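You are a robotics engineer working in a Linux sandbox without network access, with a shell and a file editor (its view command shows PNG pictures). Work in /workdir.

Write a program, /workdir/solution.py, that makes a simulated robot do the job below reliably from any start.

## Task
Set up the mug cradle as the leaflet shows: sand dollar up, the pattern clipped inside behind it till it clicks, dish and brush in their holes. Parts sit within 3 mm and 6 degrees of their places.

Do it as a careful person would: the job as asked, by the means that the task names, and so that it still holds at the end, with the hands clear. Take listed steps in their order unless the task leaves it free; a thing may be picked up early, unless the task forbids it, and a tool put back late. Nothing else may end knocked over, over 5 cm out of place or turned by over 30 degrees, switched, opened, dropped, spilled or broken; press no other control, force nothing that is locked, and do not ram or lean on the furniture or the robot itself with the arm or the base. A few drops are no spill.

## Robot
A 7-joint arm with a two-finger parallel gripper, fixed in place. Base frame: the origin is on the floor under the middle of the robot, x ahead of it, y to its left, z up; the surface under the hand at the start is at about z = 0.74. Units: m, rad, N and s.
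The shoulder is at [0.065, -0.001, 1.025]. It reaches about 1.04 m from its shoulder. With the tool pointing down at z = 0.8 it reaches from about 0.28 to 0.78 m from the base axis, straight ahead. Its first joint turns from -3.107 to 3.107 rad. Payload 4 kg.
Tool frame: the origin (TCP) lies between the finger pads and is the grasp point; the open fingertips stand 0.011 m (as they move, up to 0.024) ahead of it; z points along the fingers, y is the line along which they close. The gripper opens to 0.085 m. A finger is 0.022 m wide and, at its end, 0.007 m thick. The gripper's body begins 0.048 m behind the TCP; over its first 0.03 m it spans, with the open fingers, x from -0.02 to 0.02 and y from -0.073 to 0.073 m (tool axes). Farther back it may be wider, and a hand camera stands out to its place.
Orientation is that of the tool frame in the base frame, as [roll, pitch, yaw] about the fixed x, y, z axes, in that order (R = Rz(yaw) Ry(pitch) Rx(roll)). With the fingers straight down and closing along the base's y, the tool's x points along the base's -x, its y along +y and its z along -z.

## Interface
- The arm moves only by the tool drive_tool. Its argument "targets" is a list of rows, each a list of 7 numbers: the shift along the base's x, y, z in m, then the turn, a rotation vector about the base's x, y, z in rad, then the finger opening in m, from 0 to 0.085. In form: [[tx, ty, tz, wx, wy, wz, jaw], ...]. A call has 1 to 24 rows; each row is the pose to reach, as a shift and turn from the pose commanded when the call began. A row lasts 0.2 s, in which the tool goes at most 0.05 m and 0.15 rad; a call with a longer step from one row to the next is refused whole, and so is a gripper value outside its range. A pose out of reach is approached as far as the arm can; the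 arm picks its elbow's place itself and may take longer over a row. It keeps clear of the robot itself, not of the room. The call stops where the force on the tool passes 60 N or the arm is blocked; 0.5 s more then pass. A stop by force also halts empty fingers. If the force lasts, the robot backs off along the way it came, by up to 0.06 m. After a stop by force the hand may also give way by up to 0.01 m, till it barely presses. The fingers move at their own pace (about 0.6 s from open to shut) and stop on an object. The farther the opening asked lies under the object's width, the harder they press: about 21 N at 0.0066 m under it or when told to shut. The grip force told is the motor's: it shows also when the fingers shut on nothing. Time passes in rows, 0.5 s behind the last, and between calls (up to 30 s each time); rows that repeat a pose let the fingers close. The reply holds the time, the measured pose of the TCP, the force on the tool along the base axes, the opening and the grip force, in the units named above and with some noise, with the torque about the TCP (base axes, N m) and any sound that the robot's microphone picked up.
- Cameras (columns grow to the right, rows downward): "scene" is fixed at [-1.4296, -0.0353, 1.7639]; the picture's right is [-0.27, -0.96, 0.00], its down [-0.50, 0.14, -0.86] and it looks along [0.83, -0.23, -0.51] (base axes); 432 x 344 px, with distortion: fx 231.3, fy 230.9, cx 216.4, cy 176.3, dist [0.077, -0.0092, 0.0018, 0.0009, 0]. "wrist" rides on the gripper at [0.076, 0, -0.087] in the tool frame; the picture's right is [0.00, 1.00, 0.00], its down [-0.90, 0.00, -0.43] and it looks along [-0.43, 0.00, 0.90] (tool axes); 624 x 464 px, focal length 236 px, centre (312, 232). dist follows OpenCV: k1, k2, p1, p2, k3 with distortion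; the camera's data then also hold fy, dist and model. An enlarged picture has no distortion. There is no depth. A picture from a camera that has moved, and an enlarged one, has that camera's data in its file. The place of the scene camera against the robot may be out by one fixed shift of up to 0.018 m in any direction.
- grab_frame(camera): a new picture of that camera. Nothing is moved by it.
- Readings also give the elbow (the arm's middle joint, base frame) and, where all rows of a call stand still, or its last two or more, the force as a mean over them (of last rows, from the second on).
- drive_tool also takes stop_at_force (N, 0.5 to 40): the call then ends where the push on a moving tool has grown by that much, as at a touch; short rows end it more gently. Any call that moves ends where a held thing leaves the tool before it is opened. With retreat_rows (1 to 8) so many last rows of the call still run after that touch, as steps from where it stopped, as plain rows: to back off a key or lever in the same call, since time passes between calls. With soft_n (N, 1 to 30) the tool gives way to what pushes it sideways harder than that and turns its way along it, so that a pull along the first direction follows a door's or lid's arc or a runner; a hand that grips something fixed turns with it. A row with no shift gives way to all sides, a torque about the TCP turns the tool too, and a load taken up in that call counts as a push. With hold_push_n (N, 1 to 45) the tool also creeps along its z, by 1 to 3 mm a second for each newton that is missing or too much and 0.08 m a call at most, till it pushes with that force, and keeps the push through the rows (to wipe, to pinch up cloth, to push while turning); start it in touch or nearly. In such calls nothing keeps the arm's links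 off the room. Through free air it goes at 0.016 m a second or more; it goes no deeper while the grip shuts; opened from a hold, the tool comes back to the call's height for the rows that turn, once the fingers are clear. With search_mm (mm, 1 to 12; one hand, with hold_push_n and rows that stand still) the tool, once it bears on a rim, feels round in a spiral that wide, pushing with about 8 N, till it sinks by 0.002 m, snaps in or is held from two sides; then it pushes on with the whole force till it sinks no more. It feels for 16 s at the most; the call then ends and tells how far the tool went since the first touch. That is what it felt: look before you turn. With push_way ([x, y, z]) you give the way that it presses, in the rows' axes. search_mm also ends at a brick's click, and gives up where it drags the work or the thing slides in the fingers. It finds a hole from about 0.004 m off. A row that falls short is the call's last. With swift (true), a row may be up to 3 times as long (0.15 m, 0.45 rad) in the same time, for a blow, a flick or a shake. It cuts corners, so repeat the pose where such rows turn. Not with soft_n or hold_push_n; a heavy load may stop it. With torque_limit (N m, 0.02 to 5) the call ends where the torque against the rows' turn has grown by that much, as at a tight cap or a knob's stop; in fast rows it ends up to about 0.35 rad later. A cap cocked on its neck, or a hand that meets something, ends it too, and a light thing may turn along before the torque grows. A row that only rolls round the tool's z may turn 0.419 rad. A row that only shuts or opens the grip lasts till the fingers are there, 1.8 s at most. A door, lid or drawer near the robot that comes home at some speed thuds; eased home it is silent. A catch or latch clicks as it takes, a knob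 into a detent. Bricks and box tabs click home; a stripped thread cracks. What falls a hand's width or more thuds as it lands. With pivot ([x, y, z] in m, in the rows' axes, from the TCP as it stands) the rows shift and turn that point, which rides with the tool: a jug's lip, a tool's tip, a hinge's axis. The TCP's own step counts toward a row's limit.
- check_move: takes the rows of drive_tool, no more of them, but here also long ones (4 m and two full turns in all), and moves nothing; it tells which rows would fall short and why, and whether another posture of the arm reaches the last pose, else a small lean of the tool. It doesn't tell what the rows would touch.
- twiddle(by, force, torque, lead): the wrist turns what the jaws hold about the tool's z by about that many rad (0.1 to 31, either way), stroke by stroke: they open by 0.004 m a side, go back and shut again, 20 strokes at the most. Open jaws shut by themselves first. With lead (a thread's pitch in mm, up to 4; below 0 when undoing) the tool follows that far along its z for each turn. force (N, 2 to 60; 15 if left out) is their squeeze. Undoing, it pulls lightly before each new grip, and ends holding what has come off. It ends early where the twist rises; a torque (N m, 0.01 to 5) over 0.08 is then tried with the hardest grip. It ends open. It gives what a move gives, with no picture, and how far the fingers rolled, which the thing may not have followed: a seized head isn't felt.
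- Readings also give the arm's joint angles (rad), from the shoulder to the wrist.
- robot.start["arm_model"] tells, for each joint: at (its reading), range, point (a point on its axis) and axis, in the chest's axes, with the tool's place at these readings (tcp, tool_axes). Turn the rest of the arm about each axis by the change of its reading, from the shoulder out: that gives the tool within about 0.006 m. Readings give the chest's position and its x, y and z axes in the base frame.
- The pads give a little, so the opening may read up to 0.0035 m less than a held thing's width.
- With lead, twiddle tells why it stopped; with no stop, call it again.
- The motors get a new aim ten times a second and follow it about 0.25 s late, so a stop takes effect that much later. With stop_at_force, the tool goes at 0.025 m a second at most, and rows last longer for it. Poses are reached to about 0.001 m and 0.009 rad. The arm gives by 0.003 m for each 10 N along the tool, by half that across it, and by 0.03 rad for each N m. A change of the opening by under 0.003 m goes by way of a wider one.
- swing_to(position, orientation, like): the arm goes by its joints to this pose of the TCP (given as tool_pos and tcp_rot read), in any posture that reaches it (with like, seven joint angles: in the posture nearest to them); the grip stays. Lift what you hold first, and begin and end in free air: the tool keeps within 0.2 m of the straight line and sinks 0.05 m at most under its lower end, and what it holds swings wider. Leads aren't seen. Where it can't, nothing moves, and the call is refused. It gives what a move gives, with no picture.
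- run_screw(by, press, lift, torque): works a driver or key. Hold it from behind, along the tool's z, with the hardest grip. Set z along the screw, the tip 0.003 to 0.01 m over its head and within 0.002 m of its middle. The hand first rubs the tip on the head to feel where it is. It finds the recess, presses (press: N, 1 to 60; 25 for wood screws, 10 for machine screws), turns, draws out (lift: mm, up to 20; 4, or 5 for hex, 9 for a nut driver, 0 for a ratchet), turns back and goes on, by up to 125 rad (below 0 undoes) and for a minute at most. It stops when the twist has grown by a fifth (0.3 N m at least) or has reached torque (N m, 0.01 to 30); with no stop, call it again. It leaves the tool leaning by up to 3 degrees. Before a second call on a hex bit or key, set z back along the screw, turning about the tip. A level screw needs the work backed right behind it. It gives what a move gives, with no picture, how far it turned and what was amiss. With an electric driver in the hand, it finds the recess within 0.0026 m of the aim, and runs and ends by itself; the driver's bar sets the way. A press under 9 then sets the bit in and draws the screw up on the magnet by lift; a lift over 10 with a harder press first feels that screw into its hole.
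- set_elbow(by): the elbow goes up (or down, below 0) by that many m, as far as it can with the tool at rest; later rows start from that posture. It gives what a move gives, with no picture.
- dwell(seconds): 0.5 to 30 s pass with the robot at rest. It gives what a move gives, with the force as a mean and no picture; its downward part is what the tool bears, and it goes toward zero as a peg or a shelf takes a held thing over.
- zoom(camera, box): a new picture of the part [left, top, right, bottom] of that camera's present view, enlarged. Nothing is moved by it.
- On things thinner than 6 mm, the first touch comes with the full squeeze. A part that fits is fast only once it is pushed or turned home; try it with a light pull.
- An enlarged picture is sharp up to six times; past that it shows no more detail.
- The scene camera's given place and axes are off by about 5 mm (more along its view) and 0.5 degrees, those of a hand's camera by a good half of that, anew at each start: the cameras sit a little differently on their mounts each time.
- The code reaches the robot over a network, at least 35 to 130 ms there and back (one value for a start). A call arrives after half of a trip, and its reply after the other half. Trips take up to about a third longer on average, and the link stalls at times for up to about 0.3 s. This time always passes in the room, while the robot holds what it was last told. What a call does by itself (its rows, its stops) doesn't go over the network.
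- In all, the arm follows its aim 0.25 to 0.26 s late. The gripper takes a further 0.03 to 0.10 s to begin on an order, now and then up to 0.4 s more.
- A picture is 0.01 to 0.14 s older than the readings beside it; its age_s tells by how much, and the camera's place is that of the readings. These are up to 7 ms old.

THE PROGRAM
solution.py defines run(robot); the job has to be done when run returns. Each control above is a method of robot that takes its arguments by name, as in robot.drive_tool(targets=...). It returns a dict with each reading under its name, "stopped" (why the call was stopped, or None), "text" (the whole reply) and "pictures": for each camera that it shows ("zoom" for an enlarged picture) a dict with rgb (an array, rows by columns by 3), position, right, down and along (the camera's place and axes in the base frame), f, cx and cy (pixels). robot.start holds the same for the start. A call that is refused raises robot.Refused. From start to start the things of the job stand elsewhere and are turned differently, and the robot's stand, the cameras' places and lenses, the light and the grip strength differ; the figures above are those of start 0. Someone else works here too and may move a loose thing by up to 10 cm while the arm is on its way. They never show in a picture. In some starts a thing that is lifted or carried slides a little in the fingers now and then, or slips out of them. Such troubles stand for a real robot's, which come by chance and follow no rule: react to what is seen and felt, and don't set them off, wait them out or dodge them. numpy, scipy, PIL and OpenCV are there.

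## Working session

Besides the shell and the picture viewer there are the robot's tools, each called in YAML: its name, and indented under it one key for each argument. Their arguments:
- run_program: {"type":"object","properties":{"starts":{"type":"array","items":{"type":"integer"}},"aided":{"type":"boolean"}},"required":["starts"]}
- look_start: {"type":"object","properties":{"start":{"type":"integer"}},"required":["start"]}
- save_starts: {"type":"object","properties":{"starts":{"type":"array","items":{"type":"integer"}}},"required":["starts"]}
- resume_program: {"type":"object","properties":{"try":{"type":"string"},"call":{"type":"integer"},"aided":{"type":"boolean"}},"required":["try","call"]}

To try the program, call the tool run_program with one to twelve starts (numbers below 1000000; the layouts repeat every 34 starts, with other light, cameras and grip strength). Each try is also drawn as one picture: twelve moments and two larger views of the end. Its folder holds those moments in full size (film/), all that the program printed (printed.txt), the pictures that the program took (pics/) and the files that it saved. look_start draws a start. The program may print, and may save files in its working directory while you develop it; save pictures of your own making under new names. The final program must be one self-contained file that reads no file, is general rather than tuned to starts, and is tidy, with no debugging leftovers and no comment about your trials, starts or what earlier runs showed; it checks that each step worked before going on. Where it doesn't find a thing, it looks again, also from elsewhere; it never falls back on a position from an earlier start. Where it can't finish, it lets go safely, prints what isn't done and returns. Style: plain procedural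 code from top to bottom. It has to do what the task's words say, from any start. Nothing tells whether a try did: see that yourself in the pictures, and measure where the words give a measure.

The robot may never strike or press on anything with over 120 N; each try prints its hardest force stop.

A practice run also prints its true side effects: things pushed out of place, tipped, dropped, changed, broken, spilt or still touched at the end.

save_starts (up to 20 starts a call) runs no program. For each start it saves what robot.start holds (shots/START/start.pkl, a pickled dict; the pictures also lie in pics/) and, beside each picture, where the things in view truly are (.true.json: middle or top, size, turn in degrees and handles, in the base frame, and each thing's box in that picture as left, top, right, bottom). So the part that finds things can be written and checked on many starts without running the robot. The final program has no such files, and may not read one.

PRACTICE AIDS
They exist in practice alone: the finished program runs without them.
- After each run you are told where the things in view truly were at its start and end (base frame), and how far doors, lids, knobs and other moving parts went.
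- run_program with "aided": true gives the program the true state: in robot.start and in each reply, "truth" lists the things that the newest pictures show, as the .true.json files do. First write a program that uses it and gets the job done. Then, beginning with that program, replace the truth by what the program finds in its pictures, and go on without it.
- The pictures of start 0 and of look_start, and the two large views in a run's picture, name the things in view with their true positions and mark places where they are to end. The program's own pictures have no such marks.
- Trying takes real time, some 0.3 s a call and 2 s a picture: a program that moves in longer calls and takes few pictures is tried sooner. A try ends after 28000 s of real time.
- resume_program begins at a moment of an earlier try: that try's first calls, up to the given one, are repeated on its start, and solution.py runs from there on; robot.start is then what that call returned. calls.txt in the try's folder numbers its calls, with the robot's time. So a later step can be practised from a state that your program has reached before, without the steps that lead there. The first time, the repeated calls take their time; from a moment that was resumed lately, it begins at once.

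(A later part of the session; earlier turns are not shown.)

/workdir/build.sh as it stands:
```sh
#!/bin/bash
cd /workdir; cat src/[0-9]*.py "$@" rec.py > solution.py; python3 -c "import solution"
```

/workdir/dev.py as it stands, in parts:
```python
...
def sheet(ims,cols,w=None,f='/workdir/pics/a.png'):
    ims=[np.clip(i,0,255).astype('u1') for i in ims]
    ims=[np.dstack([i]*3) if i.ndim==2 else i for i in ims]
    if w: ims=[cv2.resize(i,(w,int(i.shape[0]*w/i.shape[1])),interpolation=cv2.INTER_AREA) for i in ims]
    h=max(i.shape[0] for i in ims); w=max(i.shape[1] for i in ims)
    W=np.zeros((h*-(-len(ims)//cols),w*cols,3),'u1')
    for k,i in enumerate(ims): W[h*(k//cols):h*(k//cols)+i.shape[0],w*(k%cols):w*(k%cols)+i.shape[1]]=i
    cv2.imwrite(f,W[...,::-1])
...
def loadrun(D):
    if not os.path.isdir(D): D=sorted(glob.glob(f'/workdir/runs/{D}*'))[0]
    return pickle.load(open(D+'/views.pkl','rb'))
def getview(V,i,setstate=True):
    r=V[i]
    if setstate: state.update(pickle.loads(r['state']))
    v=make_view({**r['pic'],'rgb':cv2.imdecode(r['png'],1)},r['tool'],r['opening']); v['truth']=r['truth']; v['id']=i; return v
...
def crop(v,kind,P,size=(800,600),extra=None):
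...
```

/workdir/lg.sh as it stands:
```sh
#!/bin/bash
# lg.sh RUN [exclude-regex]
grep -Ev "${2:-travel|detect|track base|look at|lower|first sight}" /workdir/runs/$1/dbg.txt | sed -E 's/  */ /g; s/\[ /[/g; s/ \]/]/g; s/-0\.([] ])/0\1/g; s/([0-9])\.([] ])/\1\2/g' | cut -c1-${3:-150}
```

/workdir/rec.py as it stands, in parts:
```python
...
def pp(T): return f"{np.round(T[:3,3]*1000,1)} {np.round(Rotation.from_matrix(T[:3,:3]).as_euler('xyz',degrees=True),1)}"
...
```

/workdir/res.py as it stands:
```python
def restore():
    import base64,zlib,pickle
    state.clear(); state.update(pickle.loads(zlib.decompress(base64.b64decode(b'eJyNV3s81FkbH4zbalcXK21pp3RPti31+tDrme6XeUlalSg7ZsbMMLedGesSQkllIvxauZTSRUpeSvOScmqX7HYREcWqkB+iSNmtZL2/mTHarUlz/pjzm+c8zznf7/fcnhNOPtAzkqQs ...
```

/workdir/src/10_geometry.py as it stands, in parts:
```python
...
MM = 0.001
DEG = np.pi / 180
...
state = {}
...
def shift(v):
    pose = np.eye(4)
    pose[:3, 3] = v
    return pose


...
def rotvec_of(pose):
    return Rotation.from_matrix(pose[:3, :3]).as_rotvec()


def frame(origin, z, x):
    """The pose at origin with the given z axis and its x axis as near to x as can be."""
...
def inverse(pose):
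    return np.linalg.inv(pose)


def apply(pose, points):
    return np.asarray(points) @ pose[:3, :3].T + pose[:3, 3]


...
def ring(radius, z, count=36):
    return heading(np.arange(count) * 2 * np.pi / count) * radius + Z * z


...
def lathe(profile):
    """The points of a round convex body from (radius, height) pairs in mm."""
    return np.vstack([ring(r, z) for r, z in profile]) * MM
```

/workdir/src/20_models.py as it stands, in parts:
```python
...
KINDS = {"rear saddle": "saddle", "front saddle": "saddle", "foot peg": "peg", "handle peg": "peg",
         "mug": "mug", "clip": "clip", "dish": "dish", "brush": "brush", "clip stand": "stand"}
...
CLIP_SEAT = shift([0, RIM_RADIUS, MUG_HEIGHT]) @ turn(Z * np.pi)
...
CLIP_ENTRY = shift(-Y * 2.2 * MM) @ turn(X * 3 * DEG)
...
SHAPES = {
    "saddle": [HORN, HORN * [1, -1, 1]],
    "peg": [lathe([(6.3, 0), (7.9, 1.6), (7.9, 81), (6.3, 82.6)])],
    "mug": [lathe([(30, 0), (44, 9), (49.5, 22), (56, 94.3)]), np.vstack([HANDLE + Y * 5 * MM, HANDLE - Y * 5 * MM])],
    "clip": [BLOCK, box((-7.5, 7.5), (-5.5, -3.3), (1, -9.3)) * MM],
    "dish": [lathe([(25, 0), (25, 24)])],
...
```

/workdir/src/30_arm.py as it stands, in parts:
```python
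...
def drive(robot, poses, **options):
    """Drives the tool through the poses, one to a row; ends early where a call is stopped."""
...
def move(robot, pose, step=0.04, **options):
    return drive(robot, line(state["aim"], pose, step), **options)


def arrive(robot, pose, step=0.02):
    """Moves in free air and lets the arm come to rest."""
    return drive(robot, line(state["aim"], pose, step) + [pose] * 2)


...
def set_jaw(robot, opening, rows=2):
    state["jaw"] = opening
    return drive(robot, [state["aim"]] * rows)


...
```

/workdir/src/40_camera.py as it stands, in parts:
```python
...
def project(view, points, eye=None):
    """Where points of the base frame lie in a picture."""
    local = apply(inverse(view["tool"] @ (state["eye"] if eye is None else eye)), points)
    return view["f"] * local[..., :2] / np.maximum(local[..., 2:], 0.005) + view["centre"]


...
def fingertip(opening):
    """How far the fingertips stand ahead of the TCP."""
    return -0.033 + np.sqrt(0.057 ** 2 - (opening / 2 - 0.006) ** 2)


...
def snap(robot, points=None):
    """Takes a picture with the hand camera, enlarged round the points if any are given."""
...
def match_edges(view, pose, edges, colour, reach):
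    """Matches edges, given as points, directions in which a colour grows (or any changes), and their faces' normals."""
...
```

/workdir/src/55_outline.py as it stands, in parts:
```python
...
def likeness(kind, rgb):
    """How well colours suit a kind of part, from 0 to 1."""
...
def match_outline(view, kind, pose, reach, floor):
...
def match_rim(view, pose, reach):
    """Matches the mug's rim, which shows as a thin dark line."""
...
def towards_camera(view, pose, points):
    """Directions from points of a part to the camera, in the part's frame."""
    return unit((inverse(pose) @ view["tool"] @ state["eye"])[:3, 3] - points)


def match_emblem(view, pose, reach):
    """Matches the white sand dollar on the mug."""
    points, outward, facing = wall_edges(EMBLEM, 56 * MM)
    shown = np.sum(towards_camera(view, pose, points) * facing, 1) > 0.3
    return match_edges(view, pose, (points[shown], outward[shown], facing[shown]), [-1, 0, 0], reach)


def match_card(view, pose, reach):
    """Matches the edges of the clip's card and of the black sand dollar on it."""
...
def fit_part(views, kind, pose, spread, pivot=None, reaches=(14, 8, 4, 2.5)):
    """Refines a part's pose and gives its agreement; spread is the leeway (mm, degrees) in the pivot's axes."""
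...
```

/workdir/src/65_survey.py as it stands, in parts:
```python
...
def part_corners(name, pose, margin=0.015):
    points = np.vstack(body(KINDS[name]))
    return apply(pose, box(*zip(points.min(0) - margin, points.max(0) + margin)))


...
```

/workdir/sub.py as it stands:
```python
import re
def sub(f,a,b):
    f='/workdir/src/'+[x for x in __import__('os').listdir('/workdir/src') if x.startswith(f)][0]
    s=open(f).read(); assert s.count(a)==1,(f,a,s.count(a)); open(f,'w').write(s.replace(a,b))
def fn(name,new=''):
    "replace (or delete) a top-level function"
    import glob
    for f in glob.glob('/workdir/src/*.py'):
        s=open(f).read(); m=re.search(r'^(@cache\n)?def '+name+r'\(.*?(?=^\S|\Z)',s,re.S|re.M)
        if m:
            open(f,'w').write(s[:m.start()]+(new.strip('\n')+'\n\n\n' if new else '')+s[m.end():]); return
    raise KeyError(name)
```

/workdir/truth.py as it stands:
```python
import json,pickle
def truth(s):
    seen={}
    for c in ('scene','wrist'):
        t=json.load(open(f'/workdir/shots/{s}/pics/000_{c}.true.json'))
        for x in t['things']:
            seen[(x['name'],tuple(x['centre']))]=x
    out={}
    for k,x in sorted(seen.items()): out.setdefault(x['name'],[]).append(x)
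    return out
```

resume_program:
  try: "021_start10"
  call: 194

```text
start 10: the program ran to its end; ended at 311 s after 23 calls; force stops 0; side effects: cradle pattern is still touched; picture: runs/024_start10/film.png
truly, at the start (base frame, m): cradle base middle [0.317, 0.416, 0.75], turned -45.0 degrees; notched saddle middle [0.014, 0.696, 0.779], turned -50.0 degrees; red peg middle [0.054, 0.554, 0.787], turned -50.0 degrees; notched saddle middle [0.052, 0.65, 0.779], turned -50.0 degrees; red peg middle [0.147, 0.631, 0.787], turned -50.0 degrees; frosted glass mug middle [0.511, 0.264, 0.805], turned -27.0 degrees; paint dish middle [0.468, 0.158, 0.77], turned -47.0 degrees; chubby blue brush middle [0.533, 0.096, 0.821], turned -47.0 degrees; pattern clip middle [0.676, 0.243, 0.798], turned -46.0 degrees; mug board middle [0.535, 0.22, 0.789], turned -47.0 degrees; leaflet middle [0.542, 0.612, 0.873], turned -46.0 degrees
truly, at the end (base frame, m): cradle base middle [0.317, 0.416, 0.75], turned -45.0 degrees; notched saddle middle [0.307, 0.408, 0.784], turned 135.0 degrees; red peg middle [0.239, 0.477, 0.792], turned -100.0 degrees; notched saddle middle [0.268, 0.447, 0.784], turned -45.0 degrees; red peg middle [0.359, 0.483, 0.791], turned -55.0 degrees; frosted glass mug middle [0.288, 0.456, 0.838], turned -135.0 degrees; paint dish middle [0.468, 0.158, 0.77], turned -47.0 degrees; chubby blue brush middle [0.533, 0.096, 0.821], turned -47.0 degrees; pattern clip middle [0.288, 0.428, 0.889], turned -135.0 degrees; leaflet middle [0.542, 0.612, 0.873], turned -46.0 degrees; mug board middle [0.534, 0.219, 0.789], turned -47.0 degrees; cradle parts board middle [0.059, 0.642, 0.749], turned -50.0 degrees
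[-0.42 -1.72  1.76]
[-0.4  1.   0.9] [0.3 0.1 0.4]
[ 0.1  0.1 -0.9] [-0.1 -0.1  0. ]
0 0 [0.16 0.1 ] [0.96 0.88] None
2 1.7 [-2.18  1.75] [ 0.87 -1.11] None
4 3.4 [-4.28  3.04] [ 1.1  -2.28] None
6 5.0 [-7.84  4.35] [ 0.97 -5.08] None
8 6.0 [-11.15   6.15] [ 1.02 -6.05] None
10 6.8 [-11.93   7.08] [ 0.92 -6.96] None
12 7.7 [-13.91   8.41] [ 1.23 -7.85] None
14 8.6 [-15.88   9.66] [ 0.98 -9.1 ] None
16 9.4 [-17.89  11.82] [  1.03 -10.09] snap
18 10.5 [-18.48  11.43] [  1.89 -11.4 ] None
20 11.3 [-14.91  10.1 ] [  4.05 -14.56] None
22 12.7 [-17.32  11.95] [  4.02 -15.76] None
24 14.1 [-16.02   9.83] [  6.51 -19.05] None
```

```bash
cd /workdir && cat > x.py <<'E'
def run(robot):
    restore()
    seat=state["seen"]["mug"]@CLIP_SEAT
    grip, down = inverse(state["grip"]), 0
    move(robot, seat @ shift(Z * 3 * MM) @ CLIP_ENTRY @ grip, 0.002)
    r=arrive(robot, seat @ shift(-Z * 3 * MM) @ grip, 0.001); print(seat[:3,:3].T@r["mean force"])
    state["held"]=None
    set_jaw(robot,0.03)
    arrive(robot,shift(seat[:3,2]*0.03)@state["aim"],0.01)
    b=55*DEG; approach, across = Y * np.sin(b) - Z * np.cos(b), Y * np.cos(b) + Z * np.sin(b)
    g=frame(np.array([0,-7,17.6])*MM-approach*fingertip(0),approach,across)
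    arrive(robot,seat@g@shift(-Z*0.012),0.01)
    clip=fit_part([snap(robot,part_corners("clip",seat))],"clip",seat,(2,2,2,3,3,3))[0]; print(pp(inverse(seat)@clip))
    set_jaw(robot,0)
    arrive(robot,seat@g@shift(-Z*0.002),0.003)
    off=-approach*2
    for k in range(16):
        reply = drive(robot, [seat @ shift(off * MM) @ g] * 4)
        force = seat[:3, :3].T @ reply.get("mean force", state["force"])
        at=apply(inverse(seat),(state["tool"]@inverse(g))[:3,3])*1e3
        print(off[1:], force, at[1:], reply.get("heard"))
        if np.linalg.norm(force)>32 or reply.get("heard"): break
        off=off+approach*2.2+across*np.clip((2.0*force[2]+force[1])/5,-1,1)
    snap(robot,part_corners("clip",seat))
    arrive(robot,seat@g@shift(-Z*0.03),0.003)
    set_jaw(robot,0.04); snap(robot)
E
./build.sh res.py x.py
```

```text
(no output)
```

resume_program:
  try: "021_start10"
  call: 194

```text
start 10: the program ran to its end; ended at 316 s after 23 calls; force stops 0; side effects: none; picture: runs/025_start10/film.png
truly, at the start (base frame, m): cradle base middle [0.317, 0.416, 0.75], turned -45.0 degrees; notched saddle middle [0.014, 0.696, 0.779], turned -50.0 degrees; red peg middle [0.054, 0.554, 0.787], turned -50.0 degrees; notched saddle middle [0.052, 0.65, 0.779], turned -50.0 degrees; red peg middle [0.147, 0.631, 0.787], turned -50.0 degrees; frosted glass mug middle [0.511, 0.264, 0.805], turned -27.0 degrees; paint dish middle [0.468, 0.158, 0.77], turned -47.0 degrees; chubby blue brush middle [0.533, 0.096, 0.821], turned -47.0 degrees; pattern clip middle [0.676, 0.243, 0.798], turned -46.0 degrees; mug board middle [0.535, 0.22, 0.789], turned -47.0 degrees; leaflet middle [0.542, 0.612, 0.873], turned -46.0 degrees
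truly, at the end (base frame, m): cradle base middle [0.317, 0.416, 0.75], turned -45.0 degrees; notched saddle middle [0.307, 0.408, 0.784], turned 135.0 degrees; red peg middle [0.243, 0.473, 0.791], turned -96.0 degrees; notched saddle middle [0.271, 0.444, 0.783], turned -45.0 degrees; red peg middle [0.359, 0.483, 0.791], turned -55.0 degrees; frosted glass mug middle [0.295, 0.449, 0.837], turned -135.0 degrees; paint dish middle [0.468, 0.158, 0.77], turned -47.0 degrees; chubby blue brush middle [0.533, 0.096, 0.821], turned -47.0 degrees; pattern clip middle [0.294, 0.422, 0.89], turned -135.0 degrees; mug board middle [0.534, 0.219, 0.789], turned -47.0 degrees; leaflet middle [0.542, 0.612, 0.873], turned -46.0 degrees; cradle parts board middle [0.059, 0.642, 0.749], turned -50.0 degrees
[-0.42 -1.72  1.76]
[-0.5  0.3  0.8] [-2.8 -0.4  1.1]
[-1.64  1.15] [ 0.1  -0.22 -0.05] [-2.26  1.27] None
[ 0.13 -0.17] [-0.3  -1.36  1.17] [-0.82  0.75] None
[ 2.04 -1.27] [ 0.27 -4.36  2.94] [ 0.27 -0.3 ] None
[ 4.02 -2.28] [ 1.25 -8.53  4.04] [ 0.44 -0.95] None
[ 5.77 -3.62] [  1.67 -11.12   4.56] [ 0.71 -1.34] None
[ 7.34 -5.21] [  1.09 -13.44   5.54] [ 0.75 -1.84] None
[ 8.87 -6.86] [  1.7  -16.61   6.15] [ 0.93 -2.07] None
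[10.18 -8.82] [  3.12 -18.85   8.22] [ 0.66 -3.54] None
[ 11.71 -10.48] [  2.64 -22.21   8.86] [ 0.3  -4.73] None
[ 12.99 -12.48] [  3.19 -24.     9.81] [ 0.47 -5.89] None
[ 14.29 -14.46] [  3.51 -25.73  11.48] [ 0.42 -6.64] snap
```

```bash
cd /workdir && ./lg.sh 021_start0 "travel|look at|lower|first sight|track|peg|saddle" 200 | awk '/PLAN brush/{f=1} f' | grep '^\[' | cut -c1-120 | head -40;  ./lg.sh 021_start9 "travel|look at|lower|first sight|track|peg|saddle" 200 | awk '/PLAN brush/{f=1} f' | grep '^\[' | cut -c1-120 | head -30; grep -c "left the tool" runs/021*/dbg.txt | tr '\n' ' ' | sed 's#runs/021_##g; s#/dbg.txt##g'; grep -h TROUBLE runs/021*/dbg.txt | cut -d' ' -f3- | sort | uniq -c
```

```text
[c216 v76] PLAN brush 0.5199 [0 0 104.5] [180 0 90] [0.14 0.45 0 1.59 0 1.1 0.74] [0.96 0.31 0 1.92 0 0.91 1.13]
[c224 v78] gripped 0.0121 [-0.4 -0.6 0.2]
[c228 v80] in hand [-0.1 -0.2 0.4] [-0.1 0 0] 0.4348 0.4461
[c231 v82] in hand [0 -4 1.7] [-2.1 0 0] 0.4545 4.371
[c234 v82] tap [0.22 0.23 10.75]
[c237 v82] tap [-0.75 0.16 10.66]
[c240 v82] tap [0.74 -1.46 10.65]
[c243 v82] tap [0.53 -1.23 10.85]
[c244 v83] in hand [0 0.2 0.1] [0 0 0] 0.5102 0.1854
[c247 v83] tap [0.54 0.73 10.55]
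[c250 v83] tap [-1.04 -0.13 10.56]
[c253 v83] tap [0.75 -0.89 10.85]
[c256 v83] tap [0.92 0.98 10.65]
[c259 v83] tap [-0.08 1.45 10.85]
[c260 v84] in hand [-0.1 0.5 0.1] [0.2 0 0] 0.4902 0.5441
[c263 v84] tap [0.12 -1.47 10.65]
[c266 v84] tap [-0.98 -1.17 10.85]
[c269 v84] tap [-0.12 1.58 10.75]
[c272 v84] tap [-0.08 -1.18 10.65]
[c275 v84] tap [-0.23 -0.47 10.85]
[c283 v87] inspect mug [0.6 -0.4 -0.6] [0.2 -0.1 0.1] 0.9741
[c283 v87] inspect clip [-0.1 0.4 0.4] [-0.5 0.1 -0.7] 0.8236
[c283 v87] inspect dish [0.6 -0.8 -0.4] [0.1 0 0] 1
[c283 v87] inspect brush [-3.8 -2.2 0.2] [-1.2 2.3 0] 0.1313
[c291 v90] detect brush 0.3765 [308.1 265.7 741] [-1.3 -1.7 0] 0.3146
[c291 v90] detect brush 0.3502 [311.1 260.4 750.2] [-0.9 -1.3 0] 0.3246
[c309 v99] detect brush 0.2872 [280.7 308.6 743.7] [4.1 -6.8 -0.2] 0.1154
[c315 v101] REFUSED swing_to it found no way there; nothing moved
[c315 v101] Traceback (most recent call last):
[c210 v71] PLAN brush 0.3733 [0 0 104.5] [180 0 90] [-0.73 0.44 0 1.61 0.01 1.08 -0.49] [-0.06 0.49 0 1.62 0 1.03 -0.99]
[c218 v73] gripped 0.0117 [0.6 0.8 -0.8]
[c222 v75] in hand [-0.9 0.9 -2.7] [0.5 0.4 0] 0.987 3.025
[c225 v77] in hand [-0.1 -1 -3.6] [-0.4 0 0] 0.7778 3.807
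[c229 v77] tap [-1.19 0.56 2.56]
[c238 v80] inspect mug [1 -0.4 -1.1] [0.7 -0.5 0.3] 0.9362
[c238 v80] inspect clip [-0.1 -0.5 1] [-0.7 -1 -0.1] 0.7724
[c238 v80] inspect dish [0.8 0.4 -0.6] [-0.2 0.2 0] 0.9938
[c238 v80] inspect brush [0.5 1.1 0] [0.6 -0.3 0] 0.03636
[c245 v83] detect brush 0.2905 [495 7.1 761.2] [-1.4 -0.7 0] 0.2828
[c245 v83] detect brush 0.2653 [509.7 -2.8 736.5] [1.3 0.6 0] 0.1732
[c289 v101] TROUBLE the brush is nowhere in sight
start0:0 start1:0 start10:1 start11:0 start12:0 start13:0 start3:0 start4:0 start5:1 start7:1 start8:0 start9:0       1 TROUBLE the brush is nowhere in sight
      1 TROUBLE the foot peg cannot be gripped as it lies
      1 TROUBLE the foot peg is not where it was
      1 TROUBLE the foot peg slipped out of the fingers
      1 TROUBLE the handle peg slipped out of the fingers
      6 TROUBLE the mug cannot be gripped as it lies
      1 TROUBLE the mug is not where it was
```

```bash
cd /workdir && cat > t3.py <<'E'
from dev import *
ims=[]
for s,ids in ((0,(78,80,82,86,89)),(9,(73,75,77,79,82))):
    V=loadrun(f'021_start{s}')
    for i in ids:
        v=getview(V,i)
        ims.append(crop(v,'brush',v['tool']@state['grip'],(600,700)) if state['held'] else crop(v,'brush',state['seen']['brush'],(600,700)) if i==ids[0] else v['rgb'])
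sheet(ims,5,390)
E
python3 t3.py; awk '$1>=226 && $1<=232' runs/021_start9/log.txt | sed -E 's/ q\[[^]]*\]//' | cut -c1-250; for s in 5 7; do ./lg.sh 021_start$s "travel|lower|first sight|track|tap" | grep -B3 -A7 "left the tool" | cut -c1-110; done; grep -l "foot peg is not where" runs/021*/dbg.txt; grep -l "peg cannot" runs/021*/dbg.txt
```

```text
226 drive 1  t326.3 p[0.5278, -0.0264, 0.8738] F[-1.4, 0.0, 0.0] M[0.0, -0.05, -0.02] o0.0117 g22.4   insert/lower/move/drive
227 drive 1 {'stop_at_force': 4} t327.1 p[0.5288, -0.0264, 0.8731] F[0.2, 0.8, -0.1] M[0.0, 0.01, 0.0] o0.0117 g22.5   lower/feel/move/drive
228 drive 4 {'stop_at_force': 4} t328.4 p[0.5285, -0.0255, 0.8685] F[0.5, 0.1, 0.1] M[-0.01, 0.01, 0.02] o0.0117 g23.0   lower/feel/move/drive
229 drive 7 {'stop_at_force': 4} t330.1 p[0.5291, -0.0266, 0.8636] F[-0.4, 0.4, 0.6] M[-0.02, 0.04, 0.0] o0.0117 g22.9 stopped in row 6: the force on the tool changed by as much as was asked; the commanded pose now lies on the row's line, as far alon
230 drive 2  t331.3 p[0.5291, -0.0266, 0.8635] F[0.6, 0.1, -0.4] M[0.02, 0.0, -0.01] o0.0317 g0.0  ['mean force: [0.1, -0.03, 0.07]'] place/release/set_jaw/drive
231 drive 10  t333.9 p[0.5284, -0.0273, 0.9625] F[0.3, 0.2, 0.8] M[-0.01, -0.01, 0.03] o0.0317 g0.0  ['mean force: [-0.18, 0.04, 0.74]'] place/release/back_off/drive
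232 drive 10  t336.5 p[0.4384, -0.0128, 1.0451] F[-0.9, 1.1, -0.3] M[0.01, 0.01, -0.01] o0.0317 g0.1  ['mean force: [-0.25, 0.12, 0.18]'] look_round/look_from/travel/drive
[c64 v25] look at foot peg [0 1.1 0] [0 0 0] 1
[c67 v26] look at foot peg [0.2 0.8 0] [0 0 0] 0.8981
[c69 v26] gripped 0.0157 [-0.5 -0.7 -0.4]
[c70 v26] ! ['stopped in row 9: the held thing left the tool; the commanded pose is now the measured one']
[c71 v26] TROUBLE the foot peg slipped out of the fingers
[c77 v29] detect foot peg 0.8607 [227.8 480.9 758.1] [0.2 0.7 0] 0.9942
[c77 v29] detect foot peg 0.7714 [227.7 480.9 758] [0.2 0.7 0] 0.9971
[c77 v29] PLAN foot peg 0.4722 [0 1.4 69.8] [180 15 90] [1.07 0.66 0 1.44 -0.29 1.14 -1.11] [0.87 0.73 0 1.34 
[c80 v30] look at foot peg [0.4 0.2 0] [0 0 0] 1
[c83 v31] look at foot peg [0.2 -0.3 0] [0 0 0] 1
[c85 v31] gripped 0.016 [0.5 -0.2 0]
[c100 v33] look at handle peg [-0.2 0.1 0] [0 0 0] 0.9252
[c102 v33] gripped 0.0155 [0 0.9 0.1]
[c103 v33] TROUBLE the handle peg slipped out of the fingers
[c103 v33] ! ['stopped in row 1: the held thing left the tool; the commanded pose is now the measured one']
[c111 v36] detect handle peg 0.8833 [543.1 448.1 745.8] [0.8 0.6 0] 0.9565
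[c111 v36] detect handle peg 0.8712 [543.1 448.1 745.7] [0.8 0.6 0] 0.9593
[c111 v36] PLAN handle peg 0.6405 [0 0 70] [180 0 90] [0.74 0.98 0 0.79 -0.02 1.37 -0.21] [0.43 0.6 0 1.56 0 0
[c113 v37] look at handle peg [-0.1 0.1 0] [0 0 0] 0.6893
[c116 v38] look at handle peg [-0.3 -0.4 0] [0 0 0] 0.6574
[c118 v38] gripped 0.0156 [-0.2 -0.5 0.8]
[c122 v40] in hand [-0.1 -0.3 0.2] [-0.3 0.1 0] 0.9841 0.4195
runs/021_start0/dbg.txt
runs/021_start12/dbg.txt
```

View /workdir/pics/a.png

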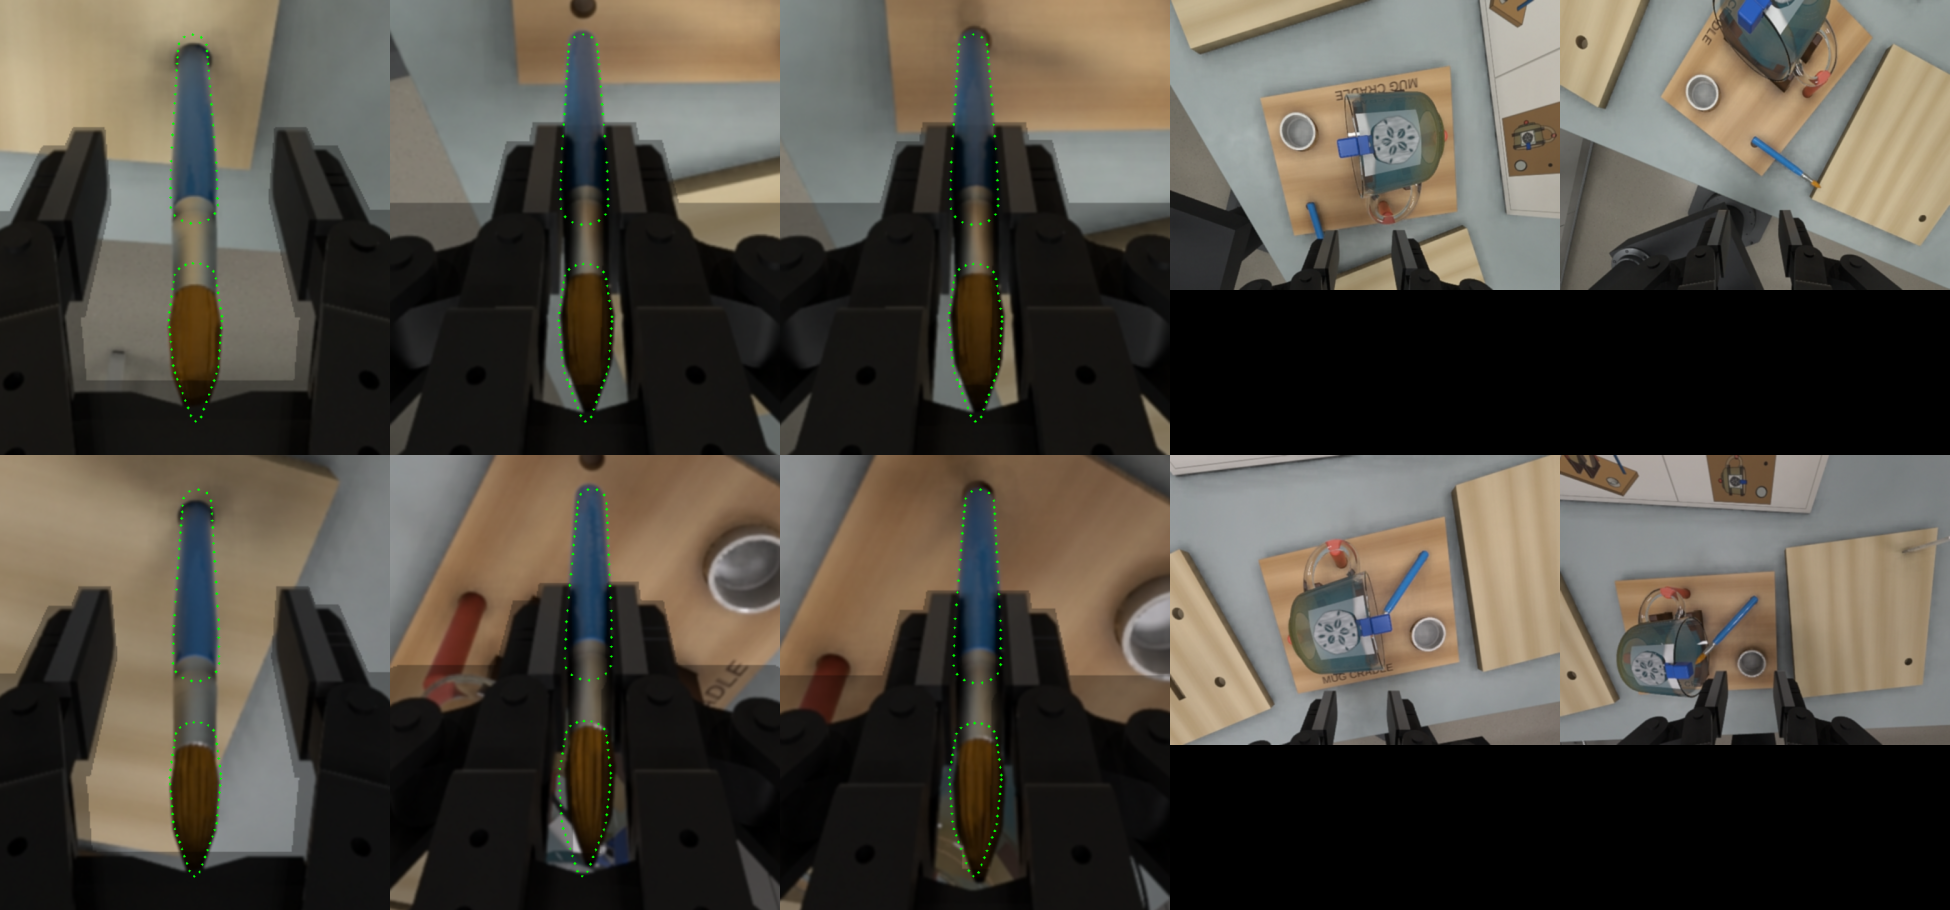

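```bash
cd /workdir && for s in 0 12; do ./lg.sh 021_start$s "travel|lower|first sight|track|tap|inspect|hand " | grep -E "foot peg|detect.*(saddle|peg)" | head -18| cut -c1-110; done; for s in 1 3 5 7 9 10 11 12; do echo -n "$s: "; ./lg.sh 021_start$s xxx | awk '/PLAN/{if(n)printf "%s ",n; n=0} /tap/{n++} END{print n}'; done
```

```text
[c17 v10] detect rear saddle 0.8051 [84.5 641.7 746.7] [0.5 0.1 126.5] 0.9939
[c17 v10] detect rear saddle 0.7948 [84.5 641.8 746.6] [0.4 0.1 126.5] 0.9969
[c17 v10] detect front saddle 0.7976 [49 689.9 746.9] [0.4 0 126.6] 0.997
[c17 v10] detect front saddle 0.7484 [49 690 746.8] [0.4 0 126.6] 0.997
[c17 v10] detect foot peg 0.8997 [83.8 543.2 747.7] [-2.1 -1.8 0] 0.8698
[c17 v10] detect foot peg 0.8946 [83.8 543 747.5] [-2.3 -1.8 0] 0.919
[c17 v10] detect handle peg 0.8958 [177.7 617.7 746.7] [0 0 0] 1
[c17 v10] detect handle peg 0.8284 [177.7 617.7 746.6] [-0.1 0 0] 1
[c61 v24] PLAN foot peg 0.4868 [0 1.4 69.8] [180 15 90] [1.69 0.72 -0.01 1.38 0.33 1.1 1.47] [1.08 0.74 -0.01 
[c63 v25] look at foot peg [0.7 1.9 0.1] [0 0 0] 0.4095
[c66 v26] look at foot peg [0.5 2 0.1] [0 0 0] 0.3273
[c67 v26] TROUBLE the foot peg is not where it was
[c73 v29] detect foot peg 0.8853 [81.8 546.2 745.9] [-0.1 -0.3 0] 0.9215
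[c73 v29] detect foot peg 0.8576 [81.8 546.2 746] [-0.1 -0.3 0] 0.9217
[c73 v29] PLAN foot peg 0.4976 [0 1.4 69.8] [180 15 90] [1.39 0.76 0 1.29 -0.26 1.2 -1.11] [0.81 0.72 0.01 1.3
[c75 v30] look at foot peg [0 -0.2 0] [0 0 0] 1
[c78 v31] look at foot peg [0 0.1 0] [0 0 0] 1
[c94 v36] look at foot peg [0.1 0.4 0] [0 0 0] 1
[c21 v11] detect rear saddle 0.826 [50 620 745.8] [0.1 0 147.5] 1
[c21 v11] detect rear saddle 0.787 [50 619.9 745.9] [0.1 0 147.5] 1
[c21 v11] detect front saddle 0.7378 [-0.5 652.1 746] [0.2 0 147.6] 0.9937
[c21 v11] detect front saddle 0.7179 [-0.5 652.1 745.9] [0.2 0 147.6] 0.9937
[c21 v11] detect foot peg 0.9073 [145.5 630.8 746.3] [0.4 0 0] 1
[c21 v11] detect foot peg 0.836 [145.5 630.8 746.1] [0.3 0 0] 1
[c21 v11] detect handle peg 0.8393 [80.2 530.2 746.4] [0.8 0.5 0] 0.9899
[c21 v11] detect handle peg 0.8279 [80.1 530.3 746.2] [0.8 0.6 0] 0.9849
[c63 v25] PLAN foot peg 0.4365 [0 1.4 69.8] [180 15 90] [1.31 0.85 0 1.1 -0.29 1.13 -1.72] [0.86 0.81 0 1.18 -
[c65 v26] look at foot peg [0 0.4 0] [0 0 0] 1
[c68 v27] look at foot peg [-0.2 0 0] [0 0 0] 0.9813
[c84 v32] look at foot peg [0.2 0.7 0] [0 0 0] 0.9725
[c150 v54] detect foot peg 0.4998 [379.3 498.9 749.2] [-0.4 0 0] 0.5666
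[c150 v54] detect foot peg 0.4348 [379.3 498.9 748.6] [-0.4 0.1 0] 0.6029
[c150 v54] TROUBLE the foot peg cannot be gripped as it lies
1: 1 1 1 1 1 1 1
3: 2 1 2 1 1 0
5: 2 1 2 2 1 0
7: 1 4 1 1 1 1 1
9: 1 1 1 1 1 1 1
10: 1 1 3 1 1 1 0
11: 1 1 5 4 1 0
12: 1 1 1 2 1 0
```

```bash
cd /workdir && cat > t3.py <<'E'
from dev import *
ims=[]
for s,ids in (('021_start0',(82,88,90)),('021_start9',(77,)),('021_start7',(82,)),('021_start1',(77,)),('020_start6',(77,))):
    V=loadrun(s)
    for i in ids:
        v=getview(V,i); P=v['tool']@state['grip'] if state['held'] else state['seen']['brush']
        px=project(v,part_corners('brush',P,0.006)); lo=np.clip(px.min(0),0,600).astype(int); hi=px.max(0).astype(int)
        c=v['rgb'][lo[1]:hi[1],lo[0]:hi[0]]
        if not c.size: print('out',s,i); continue
        if c.shape[0]<c.shape[1]: c=c.transpose(1,0,2)
        c=cv2.resize(c,(140,800)); ims+=[c*state['gain'],likeness('brush',c)*255]
sheet(ims,14)
E
python3 t3.py; grep -h "inspect.*peg" runs/021*/dbg.txt | awk '{printf "%s:%.2f ", substr($4,1,1), $NF}'
```

```text
f:0.50 h:0.96 f:0.60 h:0.92 f:0.50 h:0.93 f:0.97 h:0.95 f:0.99 h:0.93 f:0.97 h:0.84 f:0.94 h:0.73 f:0.97 h:0.88 f:0.99 h:0.94 f:0.98 h:0.98 f:0.00 h:0.89 f:0.92 h:0.91 f:1.00 h:0.81 f:1.00 h:0.78 f:0.96 h:0.97 f:0.97 h:0.84 f:0.95 h:0.98 f:0.97 h:0.92 f:0.97 h:0.95 f:0.96 h:0.88 
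```

View /workdir/pics/a.png

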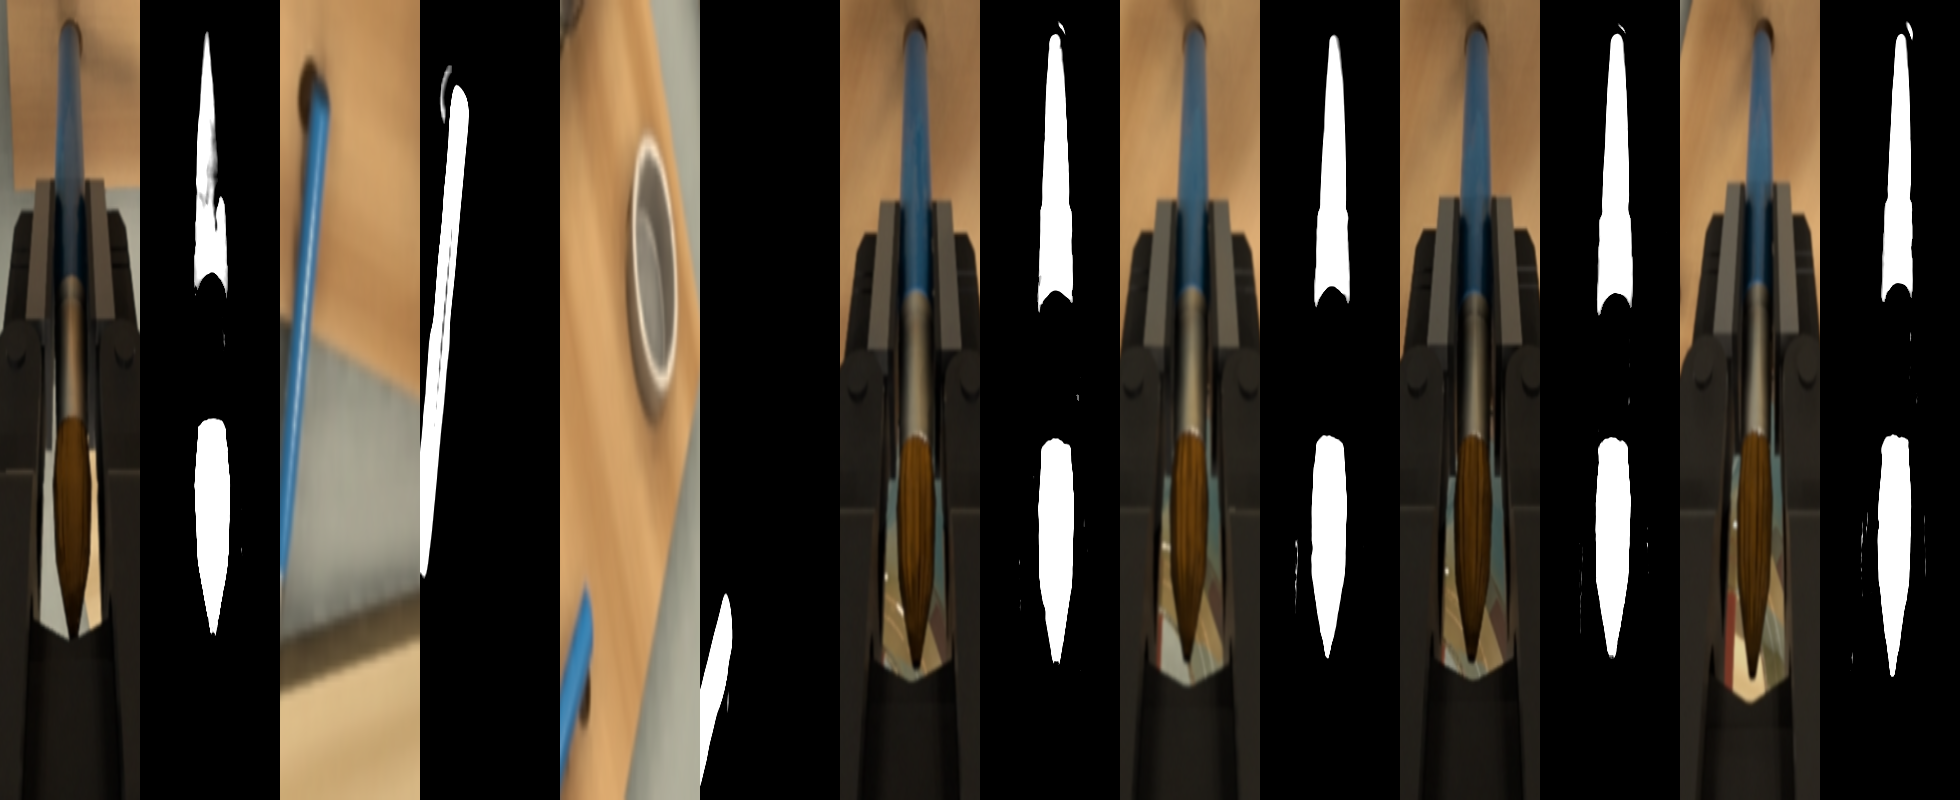

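```bash
cd /workdir && cat > e.py <<'E'
from sub import *
fn('match_part','''
def match_ferrule(view, pose, reach):
    """Matches the two ends of the brush's steel band."""
    points, facing = lathe([(5.4, 102), (4.2, 124)]), np.vstack([ring(1, 0)] * 2)
    shown = np.sum(towards_camera(view, pose, points) * facing, 1) > 0.4
    return match_edges(view, pose, (points[shown], Z * np.ones((shown.sum(), 1)), facing[shown]), [1, 0, -1], reach)


def match_part(view, kind, pose, reach, floor):
    if kind == "mug" and state["clicked"]:
        block = match_outline(view, "clip", pose @ CLIP_SEAT, reach, floor)
        return [match_rim(view, pose, reach), {**block, "points": apply(CLIP_SEAT, block["points"])}]
    if kind == "mug":
        return [match_rim(view, pose, reach), match_emblem(view, pose, reach)]
    if kind == "dish":
        return [match_edges(view, pose, (ring(radius * MM, 24 * MM, 60), ring(side, 0, 60), Z), [0, 0, 1], reach)
                for radius, side in ((22.1, 1), (24.9, -1))]
    details = match_card(view, pose, reach) if kind == "clip" else [match_ferrule(view, pose, reach)] * (kind == "brush")
    return [match_outline(view, kind, pose, reach, floor)] + details
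''')
E
python3 e.py; cat > t3.py <<'E'
from dev import *
for D in sorted(glob.glob('runs/02[01]*')):
    V=loadrun(D); out=[]; prev=None
    for i,r in enumerate(V):
        if 'look_in_hand' not in r['who']: continue
        st=pickle.loads(r['state'])
        if st['held']!=prev: G=st['grip']
        prev=st['held']; k=KINDS[prev]
        if k!=sys.argv[1]: continue
        v=getview(V,i); P=v['tool']@G; tool=v['tool']
        pivot = frame(apply(P,np.vstack(SHAPES[k]).mean(0)), Z - tool[:3, 1] * tool[2, 1], np.cross(tool[:3, 1], Z))
        F,sh=fit_part([v],k,P,(1,0.1,4,0.2,2,0.2),pivot)
        E=inverse(P)@F; out.append(f"{E[1,3]*1e3:4.1f} {E[2,3]*1e3:5.1f} {rotvec_of(E)[0]/DEG:4.1f} {sh:.2f}")
    if out: print(D[5:],' | '.join(out[:5]))
E
for k in brush peg saddle dish; do python3 t3.py $k; echo; done
```

```text
020_start2  0.3   1.8  0.4 0.81 |  0.5   1.7  0.6 0.82
020_start6 -2.8  -0.3 -0.9 0.83 | -1.2  -1.1  0.2 0.87
021_start0 -0.1   2.5  0.0 0.45 | -3.5   3.2 -1.8 0.46 |  0.9   2.2  0.5 0.34 |  1.8   2.0  1.0 0.38
021_start1  2.3   0.9  1.6 0.90 |  2.6   0.6  1.8 0.88
021_start7  3.6  -0.3  2.1 0.78 | -1.0   0.8 -0.5 0.82
021_start9  2.1   1.0  1.3 0.92 |  2.4   0.9  1.5 0.80

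020_start2 -0.7   0.7 -0.6 0.97 | -0.5   0.8 -0.5 0.95 |  0.6   0.6 -0.1 0.55 |  0.5   0.1  0.1 0.87
020_start3 -0.1  -0.1 -0.2 0.54 |  0.4   1.4  0.3 0.60 | -0.9   0.1 -0.6 0.91 | -0.4   0.3 -0.4 1.00
020_start6  0.7  -0.4  0.9 0.89 |  1.0  -0.1  0.8 0.95 |  0.9   0.2  0.2 0.96 |  0.7  -1.0  1.1 0.88
021_start0  0.5   0.3  0.3 0.95 |  0.6   0.1  0.8 0.92 | -0.1   0.4 -1.0 0.97 | -0.5  -0.5 -0.0 0.93
021_start1  0.5  -0.3  0.7 1.00 |  0.8  -0.2  0.8 1.00 |  2.4   0.5  1.5 0.98 |  2.0  -1.0  2.5 0.94
021_start10  0.2  -0.7  1.1 0.95 |  0.3  -0.4  0.9 0.92 | -0.5   0.7 -0.7 0.87 | -0.6  -0.2  0.0 0.98
021_start11 -0.6  -0.9  0.0 0.99 | -0.5  -1.0  0.6 1.00 | -0.5  -1.1  0.7 0.89 | -1.1   0.2 -1.1 1.00 | -1.3  -0.3 -0.7 0.99
021_start12  0.4  -0.5  0.6 0.95 |  0.4  -0.6  0.8 0.99 |  0.9   0.4 -0.1 0.97 |  0.9   0.1  0.4 0.99
021_start3 -1.1   0.8 -0.5 0.99 | -1.0   0.7 -0.3 0.99 | -1.1  -0.2 -0.6 0.85 | -0.7   0.1 -0.5 0.83
021_start5  1.7  -0.2  1.6 1.00 |  1.9  -0.3  2.1 0.96 | -0.4   0.7 -0.8 0.97 | -0.6  -0.2 -0.2 0.98
021_start7 -0.0  -0.7  0.4 0.84 |  0.4   0.1  0.5 0.75 | -0.3   0.3 -0.4 0.98 |  0.0   0.1  0.0 0.98
021_start9 -1.6   0.0 -0.8 0.97 | -1.3  -0.0 -0.5 1.00 | -0.8   1.9 -1.6 0.89 | -1.1   0.1 -0.3 0.78

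020_start2 -1.5  -2.7 -3.2 0.94 | -0.4  -4.0 -2.0 0.84 |  0.4   0.3  0.1 0.87 |  0.4   1.0 -0.4 0.74
020_start3  0.2  -0.2  0.4 0.85 |  0.2   0.2  0.1 0.88 | -0.6 -12.1 -0.4 0.88 | -0.9 -12.4 -0.6 0.77
020_start6  0.5   0.4  0.9 0.93 |  0.4   0.4  0.9 0.81 |  0.9   0.7  0.8 0.95 |  0.8   0.9  0.5 0.86
021_start0  0.5  -1.1  0.6 0.99 |  0.2  -1.0  0.3 0.77 | -0.2  -1.4 -0.3 0.94 | -0.2  -1.3 -0.4 0.76
021_start1  1.2  -0.2  0.2 0.94 |  1.4  -0.5  0.6 0.74 | -0.0  -0.6  0.6 0.88 | -0.1   0.1  0.0 0.83
021_start10 -0.2  -2.6  1.1 0.94 |  0.2  -1.0  0.3 0.63 | -0.9  -2.4 -0.3 0.88 | -1.0  -1.0 -1.2 0.64
021_start11 -0.0  -0.7 -0.2 0.95 | -0.0  -0.3 -0.4 0.77 | -1.6  -2.5 -2.6 0.98 | -0.9  -3.1 -1.7 0.72
021_start12 -0.1  -0.3  0.4 0.95 | -0.2  -0.1  0.2 0.63 | -0.8  -0.5  0.5 1.00 |  1.8  -2.8  2.9 0.55
021_start3  0.7  -0.8  0.4 0.90 |  0.5  -0.5 -0.0 0.83 | -0.1  -1.4  0.2 0.88 | -0.2  -0.9 -0.3 0.91
021_start5 -1.6  -3.1 -3.2 0.97 | -1.6  -3.0 -3.3 0.96 |  0.1  -1.9  0.4 0.89 | -0.0  -1.2 -0.2 0.89
021_start7 -1.5  -1.6 -2.1 0.91 | -1.6  -0.7 -2.8 0.90 | -2.0  -2.0 -3.2 0.92 | -0.5  -0.5 -1.6 0.30
021_start9  0.3  -1.1  0.7 0.89 |  0.4  -1.8  1.3 0.65 |  0.4  -1.8  1.3 0.86 |  0.1  -0.5  0.3 0.65

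020_start2  0.4   0.4 -0.4 0.89 |  0.1   0.1 -0.4 0.88
020_start6 -0.5  -0.2 -0.5 0.72 | -0.6  -0.2 -0.3 0.84
021_start0 -0.0  -0.2 -0.7 0.95 |  0.0  -0.2 -0.7 0.99
021_start1 -0.1  -0.0 -0.3 0.75 | -0.2  -0.1 -0.4 0.84
021_start7 -0.1  -0.2 -0.3 0.97 | -0.2  -0.4 -0.3 0.87
021_start9 -0.0   0.2 -0.4 0.76 | -0.4   0.0 -0.6 0.88
```

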